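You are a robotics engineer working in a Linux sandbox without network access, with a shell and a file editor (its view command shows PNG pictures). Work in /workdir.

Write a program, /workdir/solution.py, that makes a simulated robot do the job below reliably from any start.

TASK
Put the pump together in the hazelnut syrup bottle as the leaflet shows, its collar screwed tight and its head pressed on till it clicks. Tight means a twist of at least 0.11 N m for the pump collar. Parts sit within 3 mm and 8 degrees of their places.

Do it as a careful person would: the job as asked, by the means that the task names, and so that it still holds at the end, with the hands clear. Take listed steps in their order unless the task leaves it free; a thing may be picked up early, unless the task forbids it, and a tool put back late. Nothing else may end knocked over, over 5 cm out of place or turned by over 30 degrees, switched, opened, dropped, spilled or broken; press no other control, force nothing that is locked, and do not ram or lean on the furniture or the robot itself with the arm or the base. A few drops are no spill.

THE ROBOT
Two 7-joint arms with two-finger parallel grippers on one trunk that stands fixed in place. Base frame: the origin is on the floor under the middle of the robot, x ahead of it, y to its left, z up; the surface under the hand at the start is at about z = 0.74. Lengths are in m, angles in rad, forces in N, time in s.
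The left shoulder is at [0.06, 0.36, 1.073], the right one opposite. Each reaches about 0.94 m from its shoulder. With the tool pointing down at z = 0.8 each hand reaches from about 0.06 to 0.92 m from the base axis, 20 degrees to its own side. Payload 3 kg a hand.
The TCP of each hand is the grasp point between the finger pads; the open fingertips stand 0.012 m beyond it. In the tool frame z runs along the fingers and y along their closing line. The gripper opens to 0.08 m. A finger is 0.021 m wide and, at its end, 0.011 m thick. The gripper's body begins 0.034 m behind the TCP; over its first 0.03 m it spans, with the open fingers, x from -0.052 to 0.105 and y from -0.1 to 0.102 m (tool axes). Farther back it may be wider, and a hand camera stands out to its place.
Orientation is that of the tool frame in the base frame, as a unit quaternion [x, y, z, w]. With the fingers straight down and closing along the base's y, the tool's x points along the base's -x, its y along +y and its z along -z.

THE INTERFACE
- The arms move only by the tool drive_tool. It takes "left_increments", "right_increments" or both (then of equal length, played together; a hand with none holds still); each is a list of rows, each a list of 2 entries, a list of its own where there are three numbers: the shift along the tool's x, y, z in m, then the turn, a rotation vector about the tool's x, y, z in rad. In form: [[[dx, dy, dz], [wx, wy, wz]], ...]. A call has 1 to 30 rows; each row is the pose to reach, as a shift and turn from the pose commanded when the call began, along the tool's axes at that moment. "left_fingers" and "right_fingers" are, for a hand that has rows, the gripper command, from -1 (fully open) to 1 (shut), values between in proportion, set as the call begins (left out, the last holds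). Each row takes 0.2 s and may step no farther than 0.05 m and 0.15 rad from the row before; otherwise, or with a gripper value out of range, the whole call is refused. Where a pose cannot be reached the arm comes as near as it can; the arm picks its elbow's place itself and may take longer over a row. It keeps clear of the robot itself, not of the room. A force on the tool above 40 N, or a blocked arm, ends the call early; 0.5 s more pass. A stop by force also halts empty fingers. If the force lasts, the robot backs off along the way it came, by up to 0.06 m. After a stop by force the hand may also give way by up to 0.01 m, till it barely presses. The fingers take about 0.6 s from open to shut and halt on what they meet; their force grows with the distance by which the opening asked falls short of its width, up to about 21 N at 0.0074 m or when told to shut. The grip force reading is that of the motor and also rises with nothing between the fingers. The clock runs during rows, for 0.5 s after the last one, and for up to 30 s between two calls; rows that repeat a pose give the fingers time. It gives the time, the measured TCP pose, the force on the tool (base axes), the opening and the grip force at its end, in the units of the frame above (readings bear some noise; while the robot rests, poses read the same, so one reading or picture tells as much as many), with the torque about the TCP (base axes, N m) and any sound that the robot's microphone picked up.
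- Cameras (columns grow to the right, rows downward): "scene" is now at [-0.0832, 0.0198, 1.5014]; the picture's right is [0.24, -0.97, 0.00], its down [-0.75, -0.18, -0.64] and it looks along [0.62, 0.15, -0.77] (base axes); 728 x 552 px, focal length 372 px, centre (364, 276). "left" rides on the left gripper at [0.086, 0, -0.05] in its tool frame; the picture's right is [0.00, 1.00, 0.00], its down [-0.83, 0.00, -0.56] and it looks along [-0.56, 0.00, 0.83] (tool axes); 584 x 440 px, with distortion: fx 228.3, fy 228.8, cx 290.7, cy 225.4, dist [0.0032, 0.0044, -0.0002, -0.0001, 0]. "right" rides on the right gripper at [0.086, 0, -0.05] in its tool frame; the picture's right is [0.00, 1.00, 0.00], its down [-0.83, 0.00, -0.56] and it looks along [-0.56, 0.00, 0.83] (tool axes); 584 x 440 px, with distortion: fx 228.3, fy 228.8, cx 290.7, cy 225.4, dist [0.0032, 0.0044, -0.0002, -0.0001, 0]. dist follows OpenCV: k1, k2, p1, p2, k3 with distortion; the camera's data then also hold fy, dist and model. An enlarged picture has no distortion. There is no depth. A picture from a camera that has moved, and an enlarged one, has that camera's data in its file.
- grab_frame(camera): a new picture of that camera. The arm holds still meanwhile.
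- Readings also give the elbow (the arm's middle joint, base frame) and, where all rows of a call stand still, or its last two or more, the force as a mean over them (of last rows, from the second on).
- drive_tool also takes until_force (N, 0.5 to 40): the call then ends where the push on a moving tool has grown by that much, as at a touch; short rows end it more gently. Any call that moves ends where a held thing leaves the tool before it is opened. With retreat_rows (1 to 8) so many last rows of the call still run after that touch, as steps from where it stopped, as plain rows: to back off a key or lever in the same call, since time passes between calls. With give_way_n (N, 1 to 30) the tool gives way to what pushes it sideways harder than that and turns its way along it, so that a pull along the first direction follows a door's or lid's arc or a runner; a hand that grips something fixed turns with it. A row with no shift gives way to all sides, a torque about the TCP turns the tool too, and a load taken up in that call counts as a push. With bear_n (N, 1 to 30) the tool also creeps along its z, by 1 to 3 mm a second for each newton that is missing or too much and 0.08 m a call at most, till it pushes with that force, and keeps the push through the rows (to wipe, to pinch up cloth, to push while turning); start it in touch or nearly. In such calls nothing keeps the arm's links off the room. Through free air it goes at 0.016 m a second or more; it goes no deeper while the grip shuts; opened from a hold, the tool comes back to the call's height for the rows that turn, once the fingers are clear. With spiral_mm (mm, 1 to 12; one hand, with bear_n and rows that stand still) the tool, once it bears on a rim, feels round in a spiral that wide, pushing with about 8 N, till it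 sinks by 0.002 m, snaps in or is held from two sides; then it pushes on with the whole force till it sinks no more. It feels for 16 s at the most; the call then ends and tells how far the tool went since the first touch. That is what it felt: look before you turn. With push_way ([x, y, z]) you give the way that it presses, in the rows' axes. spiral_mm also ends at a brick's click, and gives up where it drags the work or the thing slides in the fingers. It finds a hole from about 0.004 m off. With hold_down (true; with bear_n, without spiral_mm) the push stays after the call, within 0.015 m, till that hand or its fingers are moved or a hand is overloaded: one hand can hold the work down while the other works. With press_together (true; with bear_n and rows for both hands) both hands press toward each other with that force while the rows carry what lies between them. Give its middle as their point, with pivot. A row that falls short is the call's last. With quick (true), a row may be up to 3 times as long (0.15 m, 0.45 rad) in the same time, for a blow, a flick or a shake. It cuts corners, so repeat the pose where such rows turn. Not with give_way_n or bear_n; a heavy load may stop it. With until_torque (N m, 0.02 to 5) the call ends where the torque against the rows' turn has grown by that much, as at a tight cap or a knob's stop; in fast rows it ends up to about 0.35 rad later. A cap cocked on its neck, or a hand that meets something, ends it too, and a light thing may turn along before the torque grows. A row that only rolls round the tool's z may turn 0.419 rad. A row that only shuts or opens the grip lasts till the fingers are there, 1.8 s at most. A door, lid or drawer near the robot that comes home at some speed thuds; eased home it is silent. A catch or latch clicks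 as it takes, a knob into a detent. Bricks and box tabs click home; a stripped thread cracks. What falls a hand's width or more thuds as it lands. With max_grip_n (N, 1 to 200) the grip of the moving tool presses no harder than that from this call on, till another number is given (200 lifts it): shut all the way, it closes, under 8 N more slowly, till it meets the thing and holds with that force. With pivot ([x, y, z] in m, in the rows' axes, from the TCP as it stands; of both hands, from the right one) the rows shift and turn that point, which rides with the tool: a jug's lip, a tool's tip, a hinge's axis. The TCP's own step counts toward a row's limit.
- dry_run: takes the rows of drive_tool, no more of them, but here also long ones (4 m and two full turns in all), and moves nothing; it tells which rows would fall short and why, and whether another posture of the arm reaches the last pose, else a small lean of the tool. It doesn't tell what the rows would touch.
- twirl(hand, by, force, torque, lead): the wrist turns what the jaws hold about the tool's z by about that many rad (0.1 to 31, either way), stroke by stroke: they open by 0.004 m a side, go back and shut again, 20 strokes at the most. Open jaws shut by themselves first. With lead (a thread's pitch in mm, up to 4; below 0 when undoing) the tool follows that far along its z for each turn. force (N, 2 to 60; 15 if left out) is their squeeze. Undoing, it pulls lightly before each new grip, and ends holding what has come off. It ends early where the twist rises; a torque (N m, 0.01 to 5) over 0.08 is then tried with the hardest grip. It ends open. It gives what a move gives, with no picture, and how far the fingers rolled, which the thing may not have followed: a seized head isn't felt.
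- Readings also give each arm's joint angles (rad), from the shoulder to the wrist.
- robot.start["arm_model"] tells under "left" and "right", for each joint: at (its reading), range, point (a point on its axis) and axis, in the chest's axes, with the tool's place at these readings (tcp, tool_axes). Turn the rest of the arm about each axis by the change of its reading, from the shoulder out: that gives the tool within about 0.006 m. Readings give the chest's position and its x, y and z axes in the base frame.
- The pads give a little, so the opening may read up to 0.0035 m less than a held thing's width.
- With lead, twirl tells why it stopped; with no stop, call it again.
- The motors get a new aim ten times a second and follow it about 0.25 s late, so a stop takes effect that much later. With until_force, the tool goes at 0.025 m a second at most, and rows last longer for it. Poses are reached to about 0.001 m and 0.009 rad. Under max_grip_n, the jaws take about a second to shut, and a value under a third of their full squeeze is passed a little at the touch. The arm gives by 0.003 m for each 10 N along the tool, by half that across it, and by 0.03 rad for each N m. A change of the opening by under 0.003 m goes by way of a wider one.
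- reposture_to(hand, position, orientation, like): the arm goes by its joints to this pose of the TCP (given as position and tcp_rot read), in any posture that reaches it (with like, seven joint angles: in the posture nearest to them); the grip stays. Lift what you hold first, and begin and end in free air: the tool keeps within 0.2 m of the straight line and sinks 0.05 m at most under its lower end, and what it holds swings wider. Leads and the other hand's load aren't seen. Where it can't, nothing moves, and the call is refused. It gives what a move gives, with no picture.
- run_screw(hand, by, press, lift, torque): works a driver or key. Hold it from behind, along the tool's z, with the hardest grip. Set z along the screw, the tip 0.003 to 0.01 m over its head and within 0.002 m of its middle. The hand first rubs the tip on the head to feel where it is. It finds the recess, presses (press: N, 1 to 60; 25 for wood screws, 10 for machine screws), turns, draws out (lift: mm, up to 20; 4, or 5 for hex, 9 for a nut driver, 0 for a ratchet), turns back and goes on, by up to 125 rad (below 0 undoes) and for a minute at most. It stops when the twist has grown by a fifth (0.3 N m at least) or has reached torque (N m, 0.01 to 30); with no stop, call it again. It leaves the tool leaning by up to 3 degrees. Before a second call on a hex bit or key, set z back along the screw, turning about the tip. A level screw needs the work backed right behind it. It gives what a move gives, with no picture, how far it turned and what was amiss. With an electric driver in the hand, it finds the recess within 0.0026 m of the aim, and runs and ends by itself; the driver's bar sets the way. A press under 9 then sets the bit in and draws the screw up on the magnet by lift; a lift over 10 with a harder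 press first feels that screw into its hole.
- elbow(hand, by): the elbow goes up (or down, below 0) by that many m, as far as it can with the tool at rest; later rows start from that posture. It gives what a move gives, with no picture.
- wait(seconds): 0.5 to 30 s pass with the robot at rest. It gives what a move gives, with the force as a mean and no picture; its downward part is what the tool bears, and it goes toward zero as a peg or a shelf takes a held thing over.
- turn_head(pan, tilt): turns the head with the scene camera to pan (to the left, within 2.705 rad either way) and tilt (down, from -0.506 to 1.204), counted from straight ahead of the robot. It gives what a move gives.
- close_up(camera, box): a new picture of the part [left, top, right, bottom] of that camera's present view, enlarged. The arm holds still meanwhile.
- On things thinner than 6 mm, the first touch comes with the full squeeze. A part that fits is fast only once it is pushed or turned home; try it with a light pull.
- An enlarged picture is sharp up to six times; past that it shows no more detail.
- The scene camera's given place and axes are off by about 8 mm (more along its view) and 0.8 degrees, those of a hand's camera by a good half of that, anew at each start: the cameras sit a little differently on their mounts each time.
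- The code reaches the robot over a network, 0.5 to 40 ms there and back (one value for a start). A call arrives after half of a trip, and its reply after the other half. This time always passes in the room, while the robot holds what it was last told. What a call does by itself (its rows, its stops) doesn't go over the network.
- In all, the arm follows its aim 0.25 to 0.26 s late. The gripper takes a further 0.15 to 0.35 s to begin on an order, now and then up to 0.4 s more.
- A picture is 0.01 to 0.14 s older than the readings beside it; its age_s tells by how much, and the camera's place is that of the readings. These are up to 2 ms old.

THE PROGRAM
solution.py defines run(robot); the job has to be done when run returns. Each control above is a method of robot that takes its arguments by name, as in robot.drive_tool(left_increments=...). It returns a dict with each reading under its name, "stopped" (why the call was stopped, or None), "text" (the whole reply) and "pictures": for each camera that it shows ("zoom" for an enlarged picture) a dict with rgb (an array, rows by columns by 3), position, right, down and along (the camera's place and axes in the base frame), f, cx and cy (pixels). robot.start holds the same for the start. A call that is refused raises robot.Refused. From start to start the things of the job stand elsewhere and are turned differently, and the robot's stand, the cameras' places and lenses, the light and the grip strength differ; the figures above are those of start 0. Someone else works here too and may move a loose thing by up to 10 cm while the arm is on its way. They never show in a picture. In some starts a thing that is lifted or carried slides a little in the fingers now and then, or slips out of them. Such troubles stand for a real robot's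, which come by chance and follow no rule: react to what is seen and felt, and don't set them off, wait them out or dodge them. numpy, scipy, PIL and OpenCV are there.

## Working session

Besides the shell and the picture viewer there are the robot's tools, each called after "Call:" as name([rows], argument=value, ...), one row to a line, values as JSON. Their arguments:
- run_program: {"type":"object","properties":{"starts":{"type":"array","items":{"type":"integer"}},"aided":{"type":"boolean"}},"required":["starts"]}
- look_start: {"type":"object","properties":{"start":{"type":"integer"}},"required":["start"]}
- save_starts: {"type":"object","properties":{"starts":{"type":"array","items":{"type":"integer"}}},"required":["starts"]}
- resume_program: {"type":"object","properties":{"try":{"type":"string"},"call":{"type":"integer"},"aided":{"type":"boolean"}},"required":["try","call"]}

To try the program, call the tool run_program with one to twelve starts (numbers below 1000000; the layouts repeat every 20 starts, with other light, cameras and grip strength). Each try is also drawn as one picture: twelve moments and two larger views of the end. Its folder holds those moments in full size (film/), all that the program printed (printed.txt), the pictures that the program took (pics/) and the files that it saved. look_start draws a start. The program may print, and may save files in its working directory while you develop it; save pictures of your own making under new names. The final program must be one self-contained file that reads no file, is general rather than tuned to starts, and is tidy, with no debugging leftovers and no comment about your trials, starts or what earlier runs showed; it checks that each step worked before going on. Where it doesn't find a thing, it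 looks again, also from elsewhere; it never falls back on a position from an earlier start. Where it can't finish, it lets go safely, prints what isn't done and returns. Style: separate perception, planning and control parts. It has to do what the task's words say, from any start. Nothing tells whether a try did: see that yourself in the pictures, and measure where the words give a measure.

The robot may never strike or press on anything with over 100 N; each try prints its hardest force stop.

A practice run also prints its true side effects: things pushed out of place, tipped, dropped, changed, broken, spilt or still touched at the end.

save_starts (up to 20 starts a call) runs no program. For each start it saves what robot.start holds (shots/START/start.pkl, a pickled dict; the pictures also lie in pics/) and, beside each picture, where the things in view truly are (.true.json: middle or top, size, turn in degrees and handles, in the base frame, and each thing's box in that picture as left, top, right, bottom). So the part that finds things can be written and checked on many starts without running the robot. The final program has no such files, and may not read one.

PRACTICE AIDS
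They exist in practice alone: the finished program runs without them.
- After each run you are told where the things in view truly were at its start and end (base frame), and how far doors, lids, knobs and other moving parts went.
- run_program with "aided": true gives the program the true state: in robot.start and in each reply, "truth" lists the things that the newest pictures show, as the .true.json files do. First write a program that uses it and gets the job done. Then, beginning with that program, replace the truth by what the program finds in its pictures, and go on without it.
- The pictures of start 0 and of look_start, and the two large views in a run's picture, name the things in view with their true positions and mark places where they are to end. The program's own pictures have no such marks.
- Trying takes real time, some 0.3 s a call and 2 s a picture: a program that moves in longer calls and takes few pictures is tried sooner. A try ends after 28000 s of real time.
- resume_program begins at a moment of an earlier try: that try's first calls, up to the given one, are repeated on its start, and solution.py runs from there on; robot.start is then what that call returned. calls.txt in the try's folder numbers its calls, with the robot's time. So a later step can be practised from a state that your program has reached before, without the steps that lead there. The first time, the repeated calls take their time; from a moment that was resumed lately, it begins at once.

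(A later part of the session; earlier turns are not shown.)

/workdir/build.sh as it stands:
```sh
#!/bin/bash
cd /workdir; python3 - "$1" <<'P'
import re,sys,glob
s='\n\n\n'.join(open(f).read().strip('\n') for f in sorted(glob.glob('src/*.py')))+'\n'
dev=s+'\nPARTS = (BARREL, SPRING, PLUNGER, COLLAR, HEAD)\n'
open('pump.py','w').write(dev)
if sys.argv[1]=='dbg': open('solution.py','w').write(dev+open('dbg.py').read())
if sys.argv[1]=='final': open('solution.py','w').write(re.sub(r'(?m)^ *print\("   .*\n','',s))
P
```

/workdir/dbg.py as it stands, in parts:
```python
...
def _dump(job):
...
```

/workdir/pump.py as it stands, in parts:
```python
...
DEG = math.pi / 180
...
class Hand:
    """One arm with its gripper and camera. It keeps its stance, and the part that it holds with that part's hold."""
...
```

Call:
run_program(starts=[110,111,112,113,114,115,116,117,118,119])

```text
start 110: the program ran to its end; ended at 464 s after 349 calls; force stops 0; side effects: none; picture: runs/041_start110/film.png
truly, at the start (base frame, m): hazelnut syrup bottle middle [0.304, -0.064, 0.812], turned 19.0 degrees; pump barrel middle [0.505, 0.162, 0.825], turned -68.0 degrees; pump spring middle [0.288, 0.03, 0.758], turned 81.0 degrees; pump plunger middle [0.271, 0.133, 0.767], turned 67.0 degrees; pump collar middle [0.45, -0.139, 0.756], turned 122.0 degrees; pump head middle [0.372, 0.046, 0.753], turned 123.0 degrees; drying stand middle [0.534, 0.089, 0.773], turned -68.0 degrees; pump leaflet middle [0.779, -0.052, 0.873], turned -94.0 degrees
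truly, at the end (base frame, m): hazelnut syrup bottle middle [0.303, -0.067, 0.812], turned 23.0 degrees; pump barrel middle [0.302, -0.068, 0.824], turned -66.0 degrees; pump plunger middle [0.302, -0.067, 0.906], turned 55.0 degrees; pump collar middle [0.303, -0.067, 0.888], turned 130.0 degrees; pump head middle [0.31, -0.085, 0.934], turned 22.0 degrees; bean funnel middle [0.43, 0.73, 0.873], turned -90.0 degrees; blue espresso cup middle [0.34, -0.59, 0.771], turned -85.0 degrees; worn burr middle [0.36, 0.56, 0.752], turned -70.0 degrees; green espresso cup middle [0.455, -0.585, 0.771], turned -110.0 degrees; red espresso cup middle [0.33, -0.7, 0.771], turned -78.0 degrees; yellow espresso cup middle [0.445, -0.695, 0.771], turned -65.0 degrees; scrap tray middle [0.51, 0.56, 0.754], turned -90.0 degrees; milk portion middle [0.55, -0.635, 0.753], turned -60.0 degrees
Done: find the things
Done: put in the barrel
Done: put in the spring
Done: put in the plunger
Done: put on the collar
Done: screw the collar tight
Done: find the label
Done: press on the head
Done: line up the spout
The pump is put together.

start 111: the program ran to its end; ended at 511 s after 375 calls; force stops 0; side effects: none; picture: runs/041_start111/film.png
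truly, at the start (base frame, m): hazelnut syrup bottle middle [0.409, -0.203, 0.812], turned 158.0 degrees; pump barrel middle [0.448, 0.037, 0.825], turned -76.0 degrees; pump spring middle [0.506, -0.15, 0.758], turned 138.0 degrees; pump plunger middle [0.56, -0.102, 0.767], turned -15.0 degrees; pump collar middle [0.489, 0.112, 0.756], turned -120.0 degrees; pump head middle [0.353, -0.047, 0.753], turned -50.0 degrees; pump leaflet middle [0.754, -0.017, 0.873], turned -80.0 degrees; drying stand middle [0.467, -0.039, 0.773], turned -76.0 degrees; green espresso cup middle [0.455, -0.735, 0.771], turned -110.0 degrees
truly, at the end (base frame, m): hazelnut syrup bottle middle [0.406, -0.204, 0.812], turned 160.0 degrees; pump barrel middle [0.406, -0.204, 0.824], turned -75.0 degrees; pump spring middle [0.406, -0.205, 0.861], turned 140.0 degrees; pump plunger middle [0.406, -0.204, 0.906], turned -13.0 degrees; pump collar middle [0.406, -0.204, 0.888], turned -126.0 degrees; pump head middle [0.412, -0.185, 0.933], turned 161.0 degrees; bean funnel middle [0.43, 0.58, 0.873], turned -90.0 degrees; worn burr middle [0.36, 0.41, 0.752], turned -70.0 degrees; blue espresso cup middle [0.34, -0.74, 0.771], turned -85.0 degrees; green espresso cup middle [0.455, -0.735, 0.771], turned -110.0 degrees
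Done: find the things
Done: put in the barrel
Done: put in the spring
Done: put in the plunger
Done: put on the collar
Done: screw the collar tight
Done: find the label
Done: press on the head
Done: line up the spout
The pump is put together.

start 112: the program ran to its end; ended at 625 s after 514 calls; force stops 0; side effects: none; picture: runs/041_start112/film.png
truly, at the start (base frame, m): hazelnut syrup bottle middle [0.495, -0.206, 0.812], turned -6.0 degrees; pump barrel middle [0.616, -0.01, 0.825], turned -79.0 degrees; pump spring middle [0.383, 0.128, 0.758], turned 166.0 degrees; pump plunger middle [0.603, 0.078, 0.767], turned 58.0 degrees; pump collar middle [0.366, -0.085, 0.756], turned -47.0 degrees; pump head middle [0.611, 0.17, 0.753], turned -179.0 degrees; pump leaflet middle [0.831, -0.048, 0.873], turned -98.0 degrees; drying stand middle [0.631, -0.086, 0.773], turned -79.0 degrees; green espresso cup middle [0.505, -0.685, 0.771], turned -110.0 degrees; scrap tray middle [0.56, 0.46, 0.754], turned -90.0 degrees
truly, at the end (base frame, m): hazelnut syrup bottle middle [0.487, -0.208, 0.812], turned -3.0 degrees; pump barrel middle [0.487, -0.208, 0.824], turned -88.0 degrees; pump plunger middle [0.487, -0.208, 0.906], turned 49.0 degrees; pump collar middle [0.487, -0.208, 0.888], turned -21.0 degrees; pump head middle [0.485, -0.227, 0.934], turned -4.0 degrees; bean funnel middle [0.48, 0.63, 0.873], turned -90.0 degrees; worn burr middle [0.41, 0.46, 0.752], turned -70.0 degrees; blue espresso cup middle [0.39, -0.69, 0.771], turned -85.0 degrees; green espresso cup middle [0.505, -0.685, 0.771], turned -110.0 degrees
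Done: find the things
Done: put in the barrel
Done: put in the spring
Could not put in the plunger yet: the right hand was stopped: stopped in row 9 (right hand): the held thing left the tool; the commanded pose is now the measured one
Done: put in the plunger
Could not put on the collar yet: the collar is not where it was
Could not put on the collar yet: the collar does not go in
Done: put on the collar
Done: screw the collar tight
Done: find the label
Done: press on the head
Done: line up the spout
The pump is put together.

start 113: the program ran to its end; ended at 563 s after 421 calls; force stops 0; side effects: none; picture: runs/041_start113/film.png
truly, at the start (base frame, m): hazelnut syrup bottle middle [0.375, -0.004, 0.812], turned -174.0 degrees; pump barrel middle [0.486, 0.093, 0.825], turned -88.0 degrees; pump spring middle [0.447, -0.188, 0.758], turned -151.0 degrees; pump plunger middle [0.397, -0.172, 0.767], turned -48.0 degrees; pump collar middle [0.417, 0.184, 0.756], turned 16.0 degrees; pump head middle [0.637, 0.0, 0.753], turned 134.0 degrees; pump leaflet middle [0.787, 0.011, 0.873], turned -90.0 degrees; scrap tray middle [0.56, 0.46, 0.754], turned -90.0 degrees; drying stand middle [0.489, 0.015, 0.773], turned -88.0 degrees; worn burr middle [0.41, 0.46, 0.752], turned -70.0 degrees
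truly, at the end (base frame, m): hazelnut syrup bottle middle [0.376, -0.004, 0.812], turned -170.0 degrees; pump barrel middle [0.376, -0.004, 0.824], turned -84.0 degrees; pump plunger middle [0.376, -0.004, 0.906], turned -44.0 degrees; pump collar middle [0.376, -0.004, 0.888], turned 16.0 degrees; pump head middle [0.373, 0.015, 0.933], turned -170.0 degrees; bean funnel middle [0.48, 0.63, 0.873], turned -90.0 degrees; worn burr middle [0.41, 0.46, 0.752], turned -70.0 degrees; blue espresso cup middle [0.39, -0.69, 0.771], turned -85.0 degrees; green espresso cup middle [0.505, -0.685, 0.771], turned -110.0 degrees
Done: find the things
Done: put in the barrel
Done: put in the spring
Done: put in the plunger
Done: put on the collar
Done: screw the collar tight
Done: find the label
Could not press on the head yet: the right hand was stopped: stopped in row 8 (right hand): the held thing left the tool; the commanded pose is now the measured one
Could not press on the head yet: the right hand was stopped: stopped in row 10 (right hand): the held thing left the tool; the commanded pose is now the measured one
Done: press on the head
Done: line up the spout
The pump is put together.

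start 114: the program ran to its end; ended at 477 s after 366 calls; force stops 0; side effects: none; picture: runs/041_start114/film.png
truly, at the start (base frame, m): hazelnut syrup bottle middle [0.456, -0.218, 0.812], turned -93.0 degrees; pump barrel middle [0.552, -0.042, 0.825], turned -93.0 degrees; pump spring middle [0.482, -0.13, 0.758], turned -92.0 degrees; pump plunger middle [0.447, -0.15, 0.767], turned 9.0 degrees; pump collar middle [0.648, -0.181, 0.756], turned -6.0 degrees; pump head middle [0.486, 0.082, 0.753], turned -63.0 degrees; drying stand middle [0.548, -0.12, 0.773], turned -93.0 degrees; pump leaflet middle [0.853, -0.182, 0.873], turned -93.0 degrees; blue espresso cup middle [0.44, -0.74, 0.771], turned -85.0 degrees; green espresso cup middle [0.555, -0.735, 0.771], turned -110.0 degrees
truly, at the end (base frame, m): hazelnut syrup bottle middle [0.453, -0.221, 0.812], turned -92.0 degrees; pump barrel middle [0.453, -0.221, 0.824], turned -92.0 degrees; pump spring middle [0.453, -0.221, 0.861], turned -86.0 degrees; pump plunger middle [0.453, -0.221, 0.906], turned 4.0 degrees; pump collar middle [0.453, -0.221, 0.887], turned -3.0 degrees; pump head middle [0.433, -0.22, 0.933], turned -92.0 degrees; bean funnel middle [0.53, 0.58, 0.873], turned -90.0 degrees; worn burr middle [0.46, 0.41, 0.752], turned -70.0 degrees; blue espresso cup middle [0.44, -0.74, 0.771], turned -85.0 degrees
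Done: find the things
Done: put in the barrel
Done: put in the spring
Done: put in the plunger
Done: put on the collar
Done: screw the collar tight
Done: find the label
Done: press on the head
Done: line up the spout
The pump is put together.

start 115: the program ran to its end; ended at 489 s after 389 calls; force stops 0; side effects: none; picture: runs/041_start115/film.png
truly, at the start (base frame, m): hazelnut syrup bottle middle [0.533, -0.1, 0.812], turned 147.0 degrees; pump barrel middle [0.635, 0.107, 0.825], turned -73.0 degrees; pump spring middle [0.429, -0.047, 0.758], turned 140.0 degrees; pump plunger middle [0.692, -0.018, 0.779], turned -28.0 degrees; pump collar middle [0.541, 0.205, 0.756], turned -11.0 degrees; pump head middle [0.391, 0.049, 0.753], turned -155.0 degrees; drying stand middle [0.658, 0.032, 0.773], turned -73.0 degrees; scrap tray middle [0.61, 0.51, 0.754], turned -90.0 degrees; worn burr middle [0.46, 0.51, 0.752], turned -70.0 degrees
truly, at the end (base frame, m): hazelnut syrup bottle middle [0.533, -0.098, 0.812], turned 147.0 degrees; pump barrel middle [0.533, -0.097, 0.824], turned -71.0 degrees; pump plunger middle [0.533, -0.098, 0.906], turned -28.0 degrees; pump collar middle [0.533, -0.098, 0.887], turned 0.0 degrees; pump head middle [0.544, -0.082, 0.934], turned 145.0 degrees; blue espresso cup middle [0.44, -0.64, 0.771], turned -85.0 degrees; red espresso cup middle [0.43, -0.75, 0.771], turned -78.0 degrees; green espresso cup middle [0.555, -0.635, 0.771], turned -110.0 degrees
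Done: find the things
Done: put in the barrel
Done: put in the spring
Done: put in the plunger
Done: put on the collar
Done: screw the collar tight
Done: find the label
Done: press on the head
Done: line up the spout
The pump is put together.

start 116: the program ran to its end; ended at 534 s after 407 calls; force stops 0; side effects: none; picture: runs/041_start116/film.png
truly, at the start (base frame, m): hazelnut syrup bottle middle [0.446, -0.13, 0.812], turned 107.0 degrees; pump barrel middle [0.574, 0.067, 0.825], turned -82.0 degrees; pump spring middle [0.523, 0.167, 0.758], turned 176.0 degrees; pump plunger middle [0.508, -0.044, 0.767], turned -128.0 degrees; pump collar middle [0.415, 0.007, 0.756], turned 35.0 degrees; pump head middle [0.658, -0.003, 0.753], turned 102.0 degrees; drying stand middle [0.585, -0.011, 0.773], turned -82.0 degrees; scrap tray middle [0.61, 0.46, 0.754], turned -90.0 degrees; pump leaflet middle [0.876, -0.082, 0.873], turned -98.0 degrees; worn burr middle [0.46, 0.46, 0.752], turned -70.0 degrees
truly, at the end (base frame, m): hazelnut syrup bottle middle [0.441, -0.132, 0.812], turned 117.0 degrees; pump barrel middle [0.442, -0.132, 0.824], turned -73.0 degrees; pump plunger middle [0.441, -0.132, 0.906], turned -63.0 degrees; pump collar middle [0.441, -0.132, 0.887], turned 34.0 degrees; pump head middle [0.459, -0.123, 0.933], turned 117.0 degrees; bean funnel middle [0.53, 0.63, 0.873], turned -90.0 degrees; blue espresso cup middle [0.44, -0.69, 0.771], turned -85.0 degrees; worn burr middle [0.46, 0.46, 0.752], turned -70.0 degrees
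Done: find the things
Done: put in the barrel
Could not put in the spring yet: the left hand was stopped: stopped in row 8 (left hand): the held thing left the tool; the commanded pose is now the measured one
Done: put in the spring
Done: put in the plunger
Done: put on the collar
Done: screw the collar tight
Done: find the label
Done: press on the head
Done: line up the spout
The pump is put together.

start 117: the program ran to its end; ended at 558 s after 418 calls; force stops 0; side effects: none; picture: runs/041_start117/film.png
truly, at the start (base frame, m): hazelnut syrup bottle middle [0.493, -0.122, 0.812], turned -18.0 degrees; pump barrel middle [0.642, 0.123, 0.825], turned -79.0 degrees; pump spring middle [0.688, 0.119, 0.758], turned 44.0 degrees; pump plunger middle [0.646, -0.073, 0.767], turned -87.0 degrees; pump collar middle [0.489, 0.085, 0.756], turned -6.0 degrees; pump head middle [0.47, -0.03, 0.753], turned -156.0 degrees; drying stand middle [0.657, 0.046, 0.773], turned -79.0 degrees
truly, at the end (base frame, m): hazelnut syrup bottle middle [0.491, -0.127, 0.812], turned -13.0 degrees; pump barrel middle [0.491, -0.127, 0.824], turned -72.0 degrees; pump plunger middle [0.491, -0.127, 0.906], turned 66.0 degrees; pump collar middle [0.491, -0.127, 0.888], turned -12.0 degrees; pump head middle [0.487, -0.146, 0.933], turned -12.0 degrees; bean funnel middle [0.58, 0.73, 0.873], turned -90.0 degrees; blue espresso cup middle [0.49, -0.59, 0.771], turned -85.0 degrees; worn burr middle [0.51, 0.56, 0.752], turned -70.0 degrees; red espresso cup middle [0.48, -0.7, 0.771], turned -78.0 degrees
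Done: find the things
Done: put in the barrel
Done: put in the spring
Done: put in the plunger
Done: put on the collar
Done: screw the collar tight
Done: find the label
Done: press on the head
Done: line up the spout
The pump is put together.

start 118: the program ran to its end; ended at 463 s after 347 calls; force stops 0; side effects: none; picture: runs/041_start118/film.png
truly, at the start (base frame, m): hazelnut syrup bottle middle [0.61, -0.26, 0.812], turned -135.0 degrees; pump barrel middle [0.541, 0.019, 0.825], turned -59.0 degrees; pump spring middle [0.483, -0.273, 0.758], turned -84.0 degrees; pump plunger middle [0.376, -0.112, 0.767], turned -117.0 degrees; pump collar middle [0.392, -0.256, 0.756], turned -93.0 degrees; pump head middle [0.403, 0.038, 0.753], turned 120.0 degrees; drying stand middle [0.581, -0.048, 0.773], turned -59.0 degrees; blue espresso cup middle [0.44, -0.74, 0.771], turned -85.0 degrees; pump leaflet middle [0.82, -0.003, 0.873], turned -79.0 degrees
truly, at the end (base frame, m): hazelnut syrup bottle middle [0.608, -0.263, 0.812], turned -134.0 degrees; pump barrel middle [0.609, -0.263, 0.824], turned -59.0 degrees; pump spring middle [0.609, -0.264, 0.861], turned -84.0 degrees; pump plunger middle [0.608, -0.263, 0.906], turned -118.0 degrees; pump collar middle [0.608, -0.263, 0.887], turned -92.0 degrees; pump head middle [0.594, -0.25, 0.933], turned -134.0 degrees; bean funnel middle [0.53, 0.58, 0.873], turned -90.0 degrees; worn burr middle [0.46, 0.41, 0.752], turned -70.0 degrees; blue espresso cup middle [0.44, -0.74, 0.771], turned -85.0 degrees
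Done: find the things
Done: put in the barrel
Done: put in the spring
Done: put in the plunger
Done: put on the collar
Done: screw the collar tight
Done: find the label
Done: press on the head
Done: line up the spout
The pump is put together.

start 119: the program ran to its end; ended at 518 s after 368 calls; force stops 0; side effects: none; picture: runs/041_start119/film.png
truly, at the start (base frame, m): hazelnut syrup bottle middle [0.4, -0.096, 0.812], turned 53.0 degrees; pump barrel middle [0.473, 0.219, 0.825], turned -92.0 degrees; pump spring middle [0.493, 0.124, 0.77], turned -134.0 degrees; pump plunger middle [0.504, 0.173, 0.779], turned 120.0 degrees; pump collar middle [0.547, -0.053, 0.756], turned -89.0 degrees; pump head middle [0.583, 0.231, 0.753], turned -85.0 degrees; drying stand middle [0.47, 0.141, 0.773], turned -92.0 degrees; pump leaflet middle [0.778, -0.013, 0.873], turned -76.0 degrees; scrap tray middle [0.56, 0.51, 0.754], turned -90.0 degrees; worn burr middle [0.41, 0.51, 0.752], turned -70.0 degrees
truly, at the end (base frame, m): hazelnut syrup bottle middle [0.396, -0.098, 0.812], turned 60.0 degrees; pump barrel middle [0.396, -0.098, 0.824], turned -85.0 degrees; pump plunger middle [0.396, -0.097, 0.906], turned 127.0 degrees; pump collar middle [0.396, -0.098, 0.887], turned -83.0 degrees; pump head middle [0.413, -0.107, 0.933], turned 60.0 degrees; blue espresso cup middle [0.39, -0.64, 0.771], turned -85.0 degrees; worn burr middle [0.41, 0.51, 0.752], turned -70.0 degrees; green espresso cup middle [0.505, -0.635, 0.771], turned -110.0 degrees; red espresso cup middle [0.38, -0.75, 0.771], turned -78.0 degrees
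Done: find the things
Done: put in the barrel
Done: put in the spring
Done: put in the plunger
Done: put on the collar
Done: screw the collar tight
Done: find the label
Done: press on the head
Done: line up the spout
The pump is put together.
```

View /workdir/runs/041_start112/film.png

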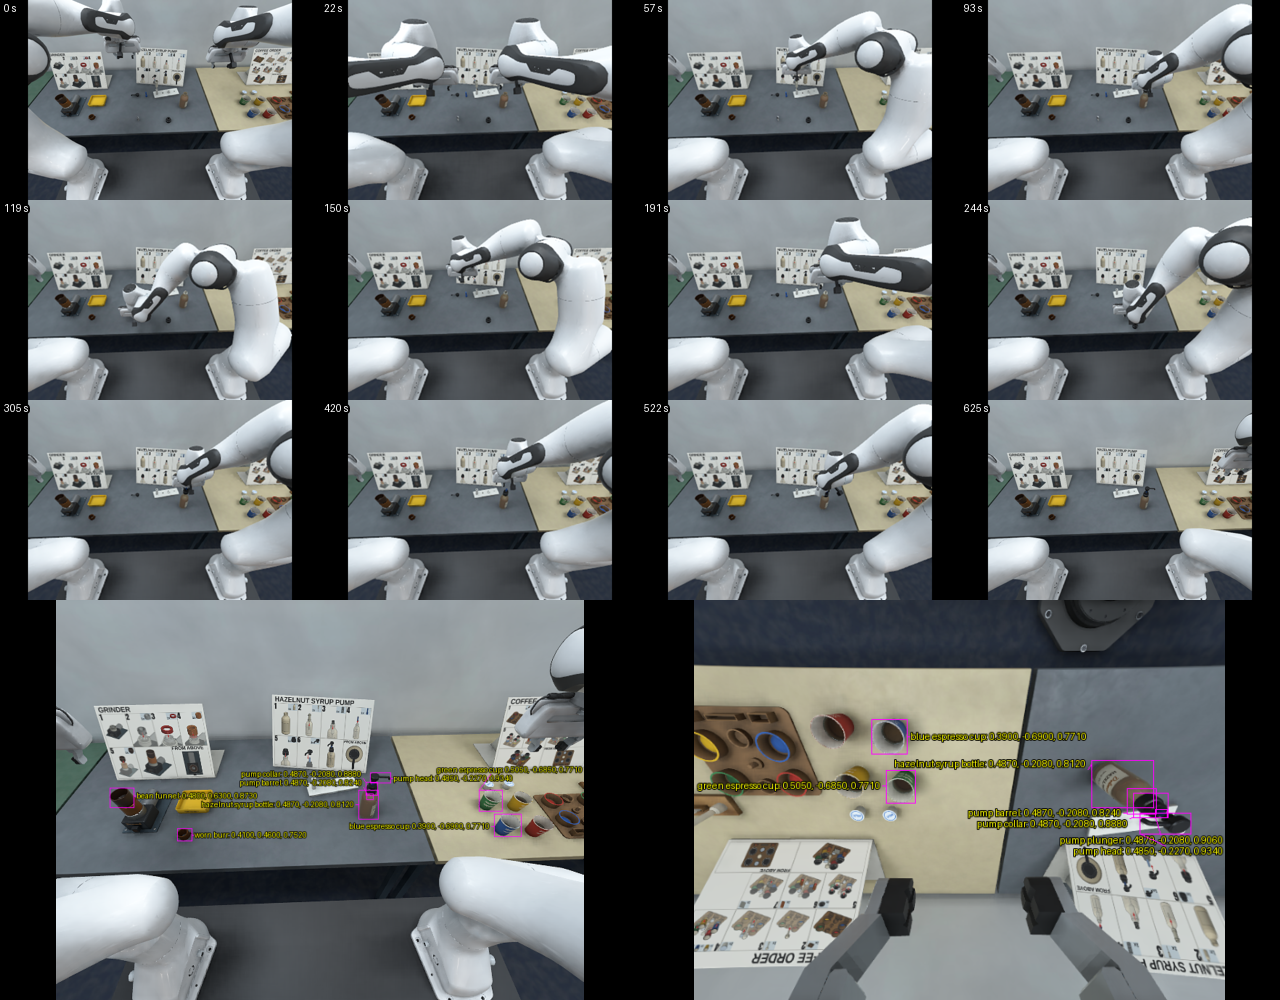

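```bash
cd /workdir; ls runs/041_start113; grep -n -i -E "left the tool|thud" runs/041_start11{2,3,6}/calls.txt | cut -c1-260; sed -n 1,3p runs/041_start113/calls.txt | cut -c1-200
```

```text
calls.txt
film
film.png
pics
printed.txt
solution.py
1 2.6 s drive_tool
2 4.9 s drive_tool
3 6.0 s drive_tool
```

Call:
run_program(starts=[120,121,122,123,124,125,126,127,128,129])

```text
start 120: the program ran to its end; ended at 479 s after 380 calls; force stops 0; side effects: none; picture: runs/042_start120/film.png
truly, at the start (base frame, m): hazelnut syrup bottle middle [0.44, -0.026, 0.812], turned -110.0 degrees; pump barrel middle [0.571, 0.306, 0.825], turned -70.0 degrees; pump spring middle [0.616, -0.034, 0.758], turned 75.0 degrees; pump plunger middle [0.512, 0.003, 0.767], turned -142.0 degrees; pump collar middle [0.439, 0.089, 0.756], turned 132.0 degrees; pump head middle [0.711, 0.25, 0.753], turned 1.0 degrees; drying stand middle [0.597, 0.232, 0.773], turned -70.0 degrees; pump leaflet middle [0.864, 0.013, 0.873], turned -92.0 degrees; green espresso cup middle [0.605, -0.535, 0.771], turned -110.0 degrees; blue espresso cup middle [0.49, -0.54, 0.771], turned -85.0 degrees
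truly, at the end (base frame, m): hazelnut syrup bottle middle [0.44, -0.026, 0.812], turned -109.0 degrees; pump barrel middle [0.44, -0.027, 0.824], turned -78.0 degrees; pump plunger middle [0.439, -0.026, 0.906], turned 7.0 degrees; pump collar middle [0.44, -0.026, 0.887], turned 133.0 degrees; pump head middle [0.421, -0.02, 0.933], turned -109.0 degrees; blue espresso cup middle [0.49, -0.54, 0.771], turned -85.0 degrees; red espresso cup middle [0.48, -0.65, 0.771], turned -78.0 degrees; bean funnel middle [0.58, 0.78, 0.873], turned -90.0 degrees; worn burr middle [0.51, 0.61, 0.752], turned -70.0 degrees
Done: find the things
Done: put in the barrel
Done: put in the spring
Could not put in the plunger yet: the plunger stops 5 mm short of its place
Done: put in the plunger
Done: put on the collar
Done: screw the collar tight
Done: find the label
Done: press on the head
Done: line up the spout
The pump is put together.

start 121: the program ran to its end; ended at 520 s after 388 calls; force stops 0; side effects: none; picture: runs/042_start121/film.png
truly, at the start (base frame, m): hazelnut syrup bottle middle [0.318, -0.104, 0.812], turned 59.0 degrees; pump barrel middle [0.361, 0.18, 0.825], turned -88.0 degrees; pump spring middle [0.539, 0.111, 0.758], turned 110.0 degrees; pump plunger middle [0.285, 0.172, 0.747], turned 92.0 degrees; pump collar middle [0.487, -0.14, 0.756], turned 113.0 degrees; pump head middle [0.274, -0.042, 0.753], turned 122.0 degrees; drying stand middle [0.364, 0.102, 0.773], turned -88.0 degrees; pump leaflet middle [0.805, -0.04, 0.873], turned -90.0 degrees; green espresso cup middle [0.455, -0.585, 0.771], turned -110.0 degrees; milk portion middle [0.55, -0.635, 0.753], turned -60.0 degrees
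truly, at the end (base frame, m): hazelnut syrup bottle middle [0.318, -0.107, 0.812], turned 67.0 degrees; pump barrel middle [0.318, -0.107, 0.824], turned -84.0 degrees; pump plunger middle [0.317, -0.108, 0.906], turned 110.0 degrees; pump collar middle [0.318, -0.107, 0.887], turned 122.0 degrees; pump head middle [0.335, -0.115, 0.933], turned 67.0 degrees; bean funnel middle [0.43, 0.73, 0.873], turned -90.0 degrees; blue espresso cup middle [0.34, -0.59, 0.771], turned -85.0 degrees; worn burr middle [0.36, 0.56, 0.752], turned -70.0 degrees; green espresso cup middle [0.455, -0.585, 0.771], turned -110.0 degrees; red espresso cup middle [0.33, -0.7, 0.771], turned -78.0 degrees; yellow espresso cup middle [0.445, -0.695, 0.771], turned -65.0 degrees; scrap tray middle [0.51, 0.56, 0.754], turned -90.0 degrees; milk portion middle [0.55, -0.635, 0.753], turned -60.0 degrees
Done: find the things
Done: put in the barrel
Done: put in the spring
Done: put in the plunger
Done: put on the collar
Done: screw the collar tight
Done: find the label
Could not press on the head yet: the right hand has no way to its goal
Done: press on the head
Done: line up the spout
The pump is put together.

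start 122: the program ran to its end; ended at 476 s after 350 calls; force stops 0; side effects: none; picture: runs/042_start122/film.png
truly, at the start (base frame, m): hazelnut syrup bottle middle [0.58, -0.185, 0.812], turned -25.0 degrees; pump barrel middle [0.646, 0.206, 0.825], turned -91.0 degrees; pump spring middle [0.531, 0.186, 0.758], turned -109.0 degrees; pump plunger middle [0.69, 0.269, 0.767], turned -15.0 degrees; pump collar middle [0.567, -0.099, 0.756], turned -93.0 degrees; pump head middle [0.572, 0.254, 0.753], turned 60.0 degrees; drying stand middle [0.644, 0.128, 0.773], turned -91.0 degrees; pump leaflet middle [0.854, 0.027, 0.873], turned -85.0 degrees
truly, at the end (base frame, m): hazelnut syrup bottle middle [0.581, -0.185, 0.812], turned -22.0 degrees; pump barrel middle [0.581, -0.185, 0.824], turned -89.0 degrees; pump plunger middle [0.581, -0.185, 0.906], turned -9.0 degrees; pump collar middle [0.581, -0.185, 0.887], turned -104.0 degrees; pump head middle [0.573, -0.203, 0.933], turned -24.0 degrees; bean funnel middle [0.58, 0.73, 0.873], turned -90.0 degrees; blue espresso cup middle [0.49, -0.59, 0.771], turned -85.0 degrees; worn burr middle [0.51, 0.56, 0.752], turned -70.0 degrees; red espresso cup middle [0.48, -0.7, 0.771], turned -78.0 degrees
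Done: find the things
Done: put in the barrel
Done: put in the spring
Done: put in the plunger
Done: put on the collar
Done: screw the collar tight
Done: find the label
Done: press on the head
Done: line up the spout
The pump is put together.

start 123: the program ran to its end; ended at 461 s after 367 calls; force stops 0; side effects: none; picture: runs/042_start123/film.png
truly, at the start (base frame, m): hazelnut syrup bottle middle [0.504, -0.141, 0.812], turned 47.0 degrees; pump barrel middle [0.449, 0.127, 0.825], turned -101.0 degrees; pump spring middle [0.339, -0.033, 0.758], turned 17.0 degrees; pump plunger middle [0.333, -0.139, 0.767], turned 126.0 degrees; pump collar middle [0.531, 0.091, 0.756], turned -128.0 degrees; pump head middle [0.558, -0.013, 0.753], turned 125.0 degrees; pump leaflet middle [0.726, -0.165, 0.873], turned -88.0 degrees; drying stand middle [0.435, 0.05, 0.773], turned -101.0 degrees
truly, at the end (base frame, m): hazelnut syrup bottle middle [0.503, -0.143, 0.812], turned 47.0 degrees; pump barrel middle [0.503, -0.143, 0.824], turned -102.0 degrees; pump spring middle [0.502, -0.144, 0.861], turned 16.0 degrees; pump plunger middle [0.502, -0.143, 0.906], turned 126.0 degrees; pump collar middle [0.503, -0.143, 0.887], turned -124.0 degrees; pump head middle [0.516, -0.156, 0.933], turned 46.0 degrees; bean funnel middle [0.43, 0.63, 0.873], turned -90.0 degrees; worn burr middle [0.36, 0.46, 0.752], turned -70.0 degrees; blue espresso cup middle [0.34, -0.69, 0.771], turned -85.0 degrees; green espresso cup middle [0.455, -0.685, 0.771], turned -110.0 degrees; scrap tray middle [0.51, 0.46, 0.754], turned -90.0 degrees
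Done: find the things
Done: put in the barrel
Done: put in the spring
Done: put in the plunger
Done: put on the collar
Done: screw the collar tight
Done: find the label
Done: press on the head
Done: line up the spout
The pump is put together.

start 124: the program ran to its end; ended at 454 s after 348 calls; force stops 0; side effects: none; picture: runs/042_start124/film.png
truly, at the start (base frame, m): hazelnut syrup bottle middle [0.455, -0.155, 0.812], turned 175.0 degrees; pump barrel middle [0.53, 0.108, 0.825], turned -90.0 degrees; pump spring middle [0.483, 0.008, 0.758], turned -4.0 degrees; pump plunger middle [0.325, 0.026, 0.767], turned 144.0 degrees; pump collar middle [0.334, -0.096, 0.756], turned 15.0 degrees; pump head middle [0.621, 0.049, 0.753], turned 111.0 degrees; drying stand middle [0.53, 0.03, 0.773], turned -90.0 degrees; pump leaflet middle [0.818, -0.071, 0.873], turned -91.0 degrees
truly, at the end (base frame, m): hazelnut syrup bottle middle [0.452, -0.157, 0.812], turned 177.0 degrees; pump barrel middle [0.451, -0.157, 0.824], turned -89.0 degrees; pump spring middle [0.452, -0.157, 0.861], turned 3.0 degrees; pump plunger middle [0.451, -0.157, 0.906], turned 146.0 degrees; pump collar middle [0.452, -0.157, 0.887], turned 16.0 degrees; pump head middle [0.452, -0.138, 0.933], turned 178.0 degrees; bean funnel middle [0.48, 0.63, 0.873], turned -90.0 degrees; worn burr middle [0.41, 0.46, 0.752], turned -70.0 degrees; blue espresso cup middle [0.39, -0.69, 0.771], turned -85.0 degrees; green espresso cup middle [0.505, -0.685, 0.771], turned -110.0 degrees
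Done: find the things
Done: put in the barrel
Done: put in the spring
Done: put in the plunger
Done: put on the collar
Done: screw the collar tight
Done: find the label
Done: press on the head
Done: line up the spout
The pump is put together.

start 125: the program ran to its end; ended at 485 s after 376 calls; force stops 0; side effects: none; picture: runs/042_start125/film.png
truly, at the start (base frame, m): hazelnut syrup bottle middle [0.487, 0.125, 0.812], turned -175.0 degrees; pump barrel middle [0.594, 0.218, 0.825], turned -91.0 degrees; pump spring middle [0.66, 0.042, 0.758], turned -27.0 degrees; pump plunger middle [0.443, -0.031, 0.767], turned 4.0 degrees; pump collar middle [0.463, 0.209, 0.756], turned 60.0 degrees; pump head middle [0.653, 0.157, 0.753], turned -25.0 degrees; drying stand middle [0.593, 0.14, 0.773], turned -91.0 degrees
truly, at the end (base frame, m): hazelnut syrup bottle middle [0.488, 0.126, 0.812], turned -169.0 degrees; pump barrel middle [0.488, 0.126, 0.824], turned -86.0 degrees; pump plunger middle [0.487, 0.126, 0.906], turned 11.0 degrees; pump collar middle [0.488, 0.126, 0.887], turned 61.0 degrees; pump head middle [0.484, 0.145, 0.933], turned -169.0 degrees; bean funnel middle [0.53, 0.73, 0.873], turned -90.0 degrees; blue espresso cup middle [0.44, -0.59, 0.771], turned -85.0 degrees; worn burr middle [0.46, 0.56, 0.752], turned -70.0 degrees; red espresso cup middle [0.43, -0.7, 0.771], turned -78.0 degrees; green espresso cup middle [0.555, -0.585, 0.771], turned -110.0 degrees
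Done: find the things
Done: put in the barrel
Done: put in the spring
Done: put in the plunger
Done: put on the collar
Done: screw the collar tight
Done: find the label
Could not press on the head yet: the left hand has no way to its goal
Done: press on the head
Done: line up the spout
The pump is put together.

start 126: the program ran to its end; ended at 492 s after 376 calls; force stops 0; side effects: none; picture: runs/042_start126/film.png
truly, at the start (base frame, m): hazelnut syrup bottle middle [0.391, -0.079, 0.812], turned 172.0 degrees; pump barrel middle [0.585, 0.035, 0.825], turned -101.0 degrees; pump spring middle [0.311, 0.162, 0.758], turned 168.0 degrees; pump plunger middle [0.476, -0.15, 0.767], turned -31.0 degrees; pump collar middle [0.452, 0.203, 0.756], turned -46.0 degrees; pump head middle [0.299, 0.079, 0.753], turned 178.0 degrees; scrap tray middle [0.51, 0.51, 0.754], turned -90.0 degrees; pump leaflet middle [0.782, -0.027, 0.873], turned -92.0 degrees; worn burr middle [0.36, 0.51, 0.752], turned -70.0 degrees; bean funnel middle [0.43, 0.68, 0.873], turned -90.0 degrees; drying stand middle [0.57, -0.042, 0.773], turned -101.0 degrees; grinder leaflet middle [0.748, 0.68, 0.873], turned -90.0 degrees
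truly, at the end (base frame, m): hazelnut syrup bottle middle [0.391, -0.078, 0.812], turned 173.0 degrees; pump barrel middle [0.391, -0.078, 0.824], turned -97.0 degrees; pump plunger middle [0.391, -0.077, 0.906], turned -31.0 degrees; pump collar middle [0.391, -0.078, 0.887], turned -47.0 degrees; pump head middle [0.394, -0.058, 0.933], turned 172.0 degrees; bean funnel middle [0.43, 0.68, 0.873], turned -90.0 degrees; blue espresso cup middle [0.34, -0.64, 0.771], turned -85.0 degrees; worn burr middle [0.36, 0.51, 0.752], turned -70.0 degrees; green espresso cup middle [0.455, -0.635, 0.771], turned -110.0 degrees; scrap tray middle [0.51, 0.51, 0.754], turned -90.0 degrees; red espresso cup middle [0.33, -0.75, 0.771], turned -78.0 degrees; yellow espresso cup middle [0.445, -0.745, 0.771], turned -65.0 degrees
Done: find the things
Done: put in the barrel
Done: put in the spring
Done: put in the plunger
Could not put on the collar yet: the collar is not where it was
Done: put on the collar
Done: screw the collar tight
Done: find the label
Done: press on the head
Done: line up the spout
The pump is put together.

start 127: the program ran to its end; ended at 455 s after 348 calls; force stops 0; side effects: none; picture: runs/042_start127/film.png
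truly, at the start (base frame, m): hazelnut syrup bottle middle [0.5, -0.182, 0.812], turned 170.0 degrees; pump barrel middle [0.544, 0.064, 0.825], turned -57.0 degrees; pump spring middle [0.4, 0.038, 0.758], turned 72.0 degrees; pump plunger middle [0.459, 0.099, 0.767], turned 1.0 degrees; pump collar middle [0.45, 0.007, 0.756], turned 24.0 degrees; pump head middle [0.635, -0.021, 0.765], turned -139.0 degrees; drying stand middle [0.587, -0.001, 0.773], turned -57.0 degrees; pump leaflet middle [0.882, -0.142, 0.873], turned -82.0 degrees
truly, at the end (base frame, m): hazelnut syrup bottle middle [0.497, -0.187, 0.812], turned 177.0 degrees; pump barrel middle [0.497, -0.188, 0.824], turned -57.0 degrees; pump spring middle [0.497, -0.187, 0.861], turned 77.0 degrees; pump plunger middle [0.497, -0.187, 0.906], turned 6.0 degrees; pump collar middle [0.497, -0.187, 0.888], turned 37.0 degrees; pump head middle [0.497, -0.168, 0.934], turned 179.0 degrees; bean funnel middle [0.53, 0.63, 0.873], turned -90.0 degrees; blue espresso cup middle [0.44, -0.69, 0.771], turned -85.0 degrees; worn burr middle [0.46, 0.46, 0.752], turned -70.0 degrees
Done: find the things
Done: put in the barrel
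Done: put in the spring
Done: put in the plunger
Done: put on the collar
Done: screw the collar tight
Done: find the label
Done: press on the head
Done: line up the spout
The pump is put together.

start 128: the program ran to its end; ended at 445 s after 345 calls; force stops 0; side effects: none; picture: runs/042_start128/film.png
truly, at the start (base frame, m): hazelnut syrup bottle middle [0.531, -0.112, 0.812], turned -32.0 degrees; pump barrel middle [0.588, 0.153, 0.825], turned -98.0 degrees; pump spring middle [0.624, 0.231, 0.758], turned -178.0 degrees; pump plunger middle [0.41, 0.067, 0.767], turned 11.0 degrees; pump collar middle [0.397, 0.248, 0.756], turned -177.0 degrees; pump head middle [0.422, 0.142, 0.753], turned -40.0 degrees; pump leaflet middle [0.826, -0.076, 0.873], turned -86.0 degrees; worn burr middle [0.46, 0.51, 0.752], turned -70.0 degrees; scrap tray middle [0.61, 0.51, 0.754], turned -90.0 degrees; bean funnel middle [0.53, 0.68, 0.873], turned -90.0 degrees; drying stand middle [0.577, 0.075, 0.773], turned -98.0 degrees
truly, at the end (base frame, m): hazelnut syrup bottle middle [0.531, -0.112, 0.812], turned -31.0 degrees; pump barrel middle [0.531, -0.112, 0.824], turned -96.0 degrees; pump plunger middle [0.531, -0.112, 0.906], turned 13.0 degrees; pump collar middle [0.531, -0.112, 0.888], turned -171.0 degrees; pump head middle [0.521, -0.129, 0.933], turned -30.0 degrees; bean funnel middle [0.53, 0.68, 0.873], turned -90.0 degrees; blue espresso cup middle [0.44, -0.64, 0.771], turned -85.0 degrees; worn burr middle [0.46, 0.51, 0.752], turned -70.0 degrees; red espresso cup middle [0.43, -0.75, 0.771], turned -78.0 degrees; green espresso cup middle [0.555, -0.635, 0.771], turned -110.0 degrees
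Done: find the things
Done: put in the barrel
Done: put in the spring
Done: put in the plunger
Done: put on the collar
Done: screw the collar tight
Done: find the label
Done: press on the head
Done: line up the spout
The pump is put together.

start 129: the program ran to its end; ended at 491 s after 384 calls; force stops 0; side effects: pump head is still touched; picture: runs/042_start129/film.png
truly, at the start (base frame, m): hazelnut syrup bottle middle [0.524, -0.117, 0.812], turned 17.0 degrees; pump barrel middle [0.591, 0.128, 0.825], turned -83.0 degrees; pump spring middle [0.657, 0.033, 0.747], turned -83.0 degrees; pump plunger middle [0.672, 0.19, 0.767], turned -136.0 degrees; pump collar middle [0.539, 0.256, 0.756], turned 123.0 degrees; pump head middle [0.645, -0.123, 0.753], turned 161.0 degrees; drying stand middle [0.6, 0.051, 0.773], turned -83.0 degrees; worn burr middle [0.46, 0.51, 0.752], turned -70.0 degrees; scrap tray middle [0.61, 0.51, 0.754], turned -90.0 degrees; pump leaflet middle [0.836, 0.069, 0.873], turned -96.0 degrees
truly, at the end (base frame, m): hazelnut syrup bottle middle [0.524, -0.116, 0.812], turned 20.0 degrees; pump barrel middle [0.524, -0.116, 0.824], turned -77.0 degrees; pump plunger middle [0.524, -0.116, 0.906], turned -131.0 degrees; pump collar middle [0.524, -0.116, 0.887], turned 126.0 degrees; pump head middle [0.43, 0.006, 1.193], turned -180.0 degrees; blue espresso cup middle [0.44, -0.64, 0.771], turned -85.0 degrees; red espresso cup middle [0.43, -0.75, 0.771], turned -78.0 degrees; green espresso cup middle [0.555, -0.635, 0.771], turned -110.0 degrees
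Done: find the things
Done: put in the barrel
Done: put in the spring
Done: put in the plunger
Done: put on the collar
Done: screw the collar tight
Done: find the label
Could not press on the head yet: it found no way there; nothing moved
Could not press on the head yet: it found no way there; nothing moved
Could not press on the head yet: it found no way there; nothing moved
Could not press on the head yet: it found no way there; nothing moved
Could not press on the head yet: it found no way there; nothing moved
Could not press on the head yet: it found no way there; nothing moved
Could not press on the head yet: it found no way there; nothing moved
While clearing the left hand: there is no place to set the head down
While clearing the left hand: it found no way there; nothing moved
Not done: press on the head, line up the spout
```

View /workdir/runs/042_start129/film.png

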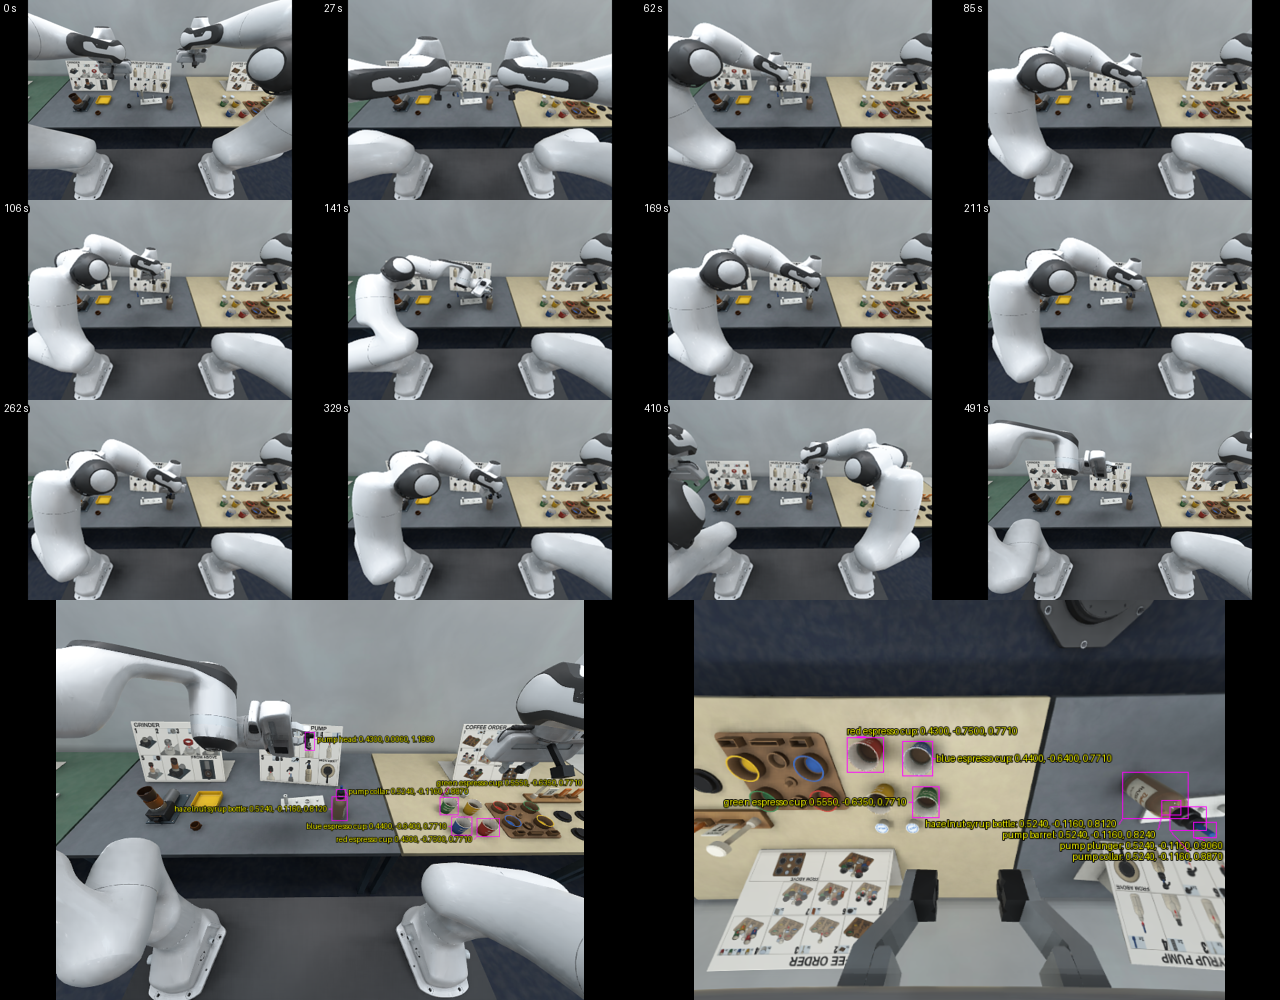

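```bash
cd /workdir && tail -62 runs/042_start129/calls.txt | tr '\n' ';' | cut -c1-2200; echo; grep -c reposture runs/04[12]_*/calls.txt | grep -v ':0'; cat res.py; ls runs/042_start129/pics | tail -8
```

```text
315 416.9 s close_up;316 417.8 s drive_tool;317 418.6 s drive_tool;318 419.3 s drive_tool;319 420.0 s drive_tool;320 420.8 s drive_tool;321 421.5 s drive_tool;322 423.1 s drive_tool;323 424.2 s drive_tool;324 425.4 s drive_tool;325 426.1 s drive_tool;326 427.9 s drive_tool;327 433.1 s drive_tool;328 434.2 s drive_tool;329 434.9 s drive_tool;330 435.7 s drive_tool;331 440.7 s drive_tool;332 442.8 s drive_tool;333 442.9 s close_up;334 444.9 s drive_tool;335 446.0 s drive_tool;336 446.8 s drive_tool;337 447.5 s drive_tool;338 448.2 s drive_tool;339 450.6 s drive_tool;340 452.4 s drive_tool;341 453.1 s drive_tool;342 454.1 s drive_tool;343 454.8 s drive_tool;344 457.0 s drive_tool;345 462.0 s drive_tool;346 462.7 s drive_tool;347 465.5 s drive_tool;348 466.7 s drive_tool;349 467.4 s drive_tool;350 468.2 s drive_tool;351 468.9 s drive_tool;352 470.1 s drive_tool;353 470.9 s drive_tool;354 471.6 s drive_tool;355 472.3 s drive_tool;356 473.5 s drive_tool;357 474.3 s drive_tool;358 475.0 s drive_tool;359 475.8 s drive_tool;360 476.9 s drive_tool;361 477.7 s drive_tool;362 478.4 s drive_tool;363 479.1 s drive_tool;364 480.3 s drive_tool;365 481.1 s drive_tool;366 481.8 s drive_tool;367 482.6 s drive_tool;368 483.7 s drive_tool;369 484.4 s drive_tool;370 485.2 s drive_tool;371 485.9 s drive_tool;372 486.0 s close_up;373 488.9 s drive_tool;374 489.7 s drive_tool;375 490.4 s drive_tool;376 491.2 s drive_tool;

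runs/042_start121/calls.txt:1
runs/042_start122/calls.txt:1
runs/042_start125/calls.txt:1
import sys,pickle,base64,subprocess
run,n=sys.argv[1],int(sys.argv[2]); S=[]
with open('runs/%s/states.pkl'%run,'rb') as f:
    while True:
        try: S.append(pickle.load(f))
        except EOFError: break
st=[s for s in S if s[0]==n][0]
subprocess.run(['./build.sh','dbg'])
open('solution.py','a').write('\nimport base64\n_STATE=_pickle.loads(base64.b64decode(%r))\n_RECOVER=%r\n'%(base64.b64encode(pickle.dumps(st)),len(sys.argv)>3))
350_zoom.json
350_zoom.png
354_zoom.json
354_zoom.png
373_zoom.json
373_zoom.png
421_zoom.json
421_zoom.png
```

```bash
cd /workdir && cat >> dbg.py <<'E'
_straighten = Hand.straighten
def _straighten2(self, room, *a, **k):
    print('  <straighten %d>' % _job[0].spy.n, self.side, self.joints, self.stance.p, np.array(self.stance[1:]) / DEG); _dump(_job[0])
    return _straighten(self, room, *a, **k)
Hand.straighten = _straighten2
_travel = Hand.travel
def _travel2(self, goal, room, *a, **k):
    try: return _travel(self, goal, room, *a, **k)
    except Exception as e:
        print('  <travel failed>', self.side, goal.p, np.array(goal[1:]) / DEG, 'joints', self.joints, e); raise
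Hand.travel = _travel2
E
./build.sh dbg
```

```text
(no output)
```

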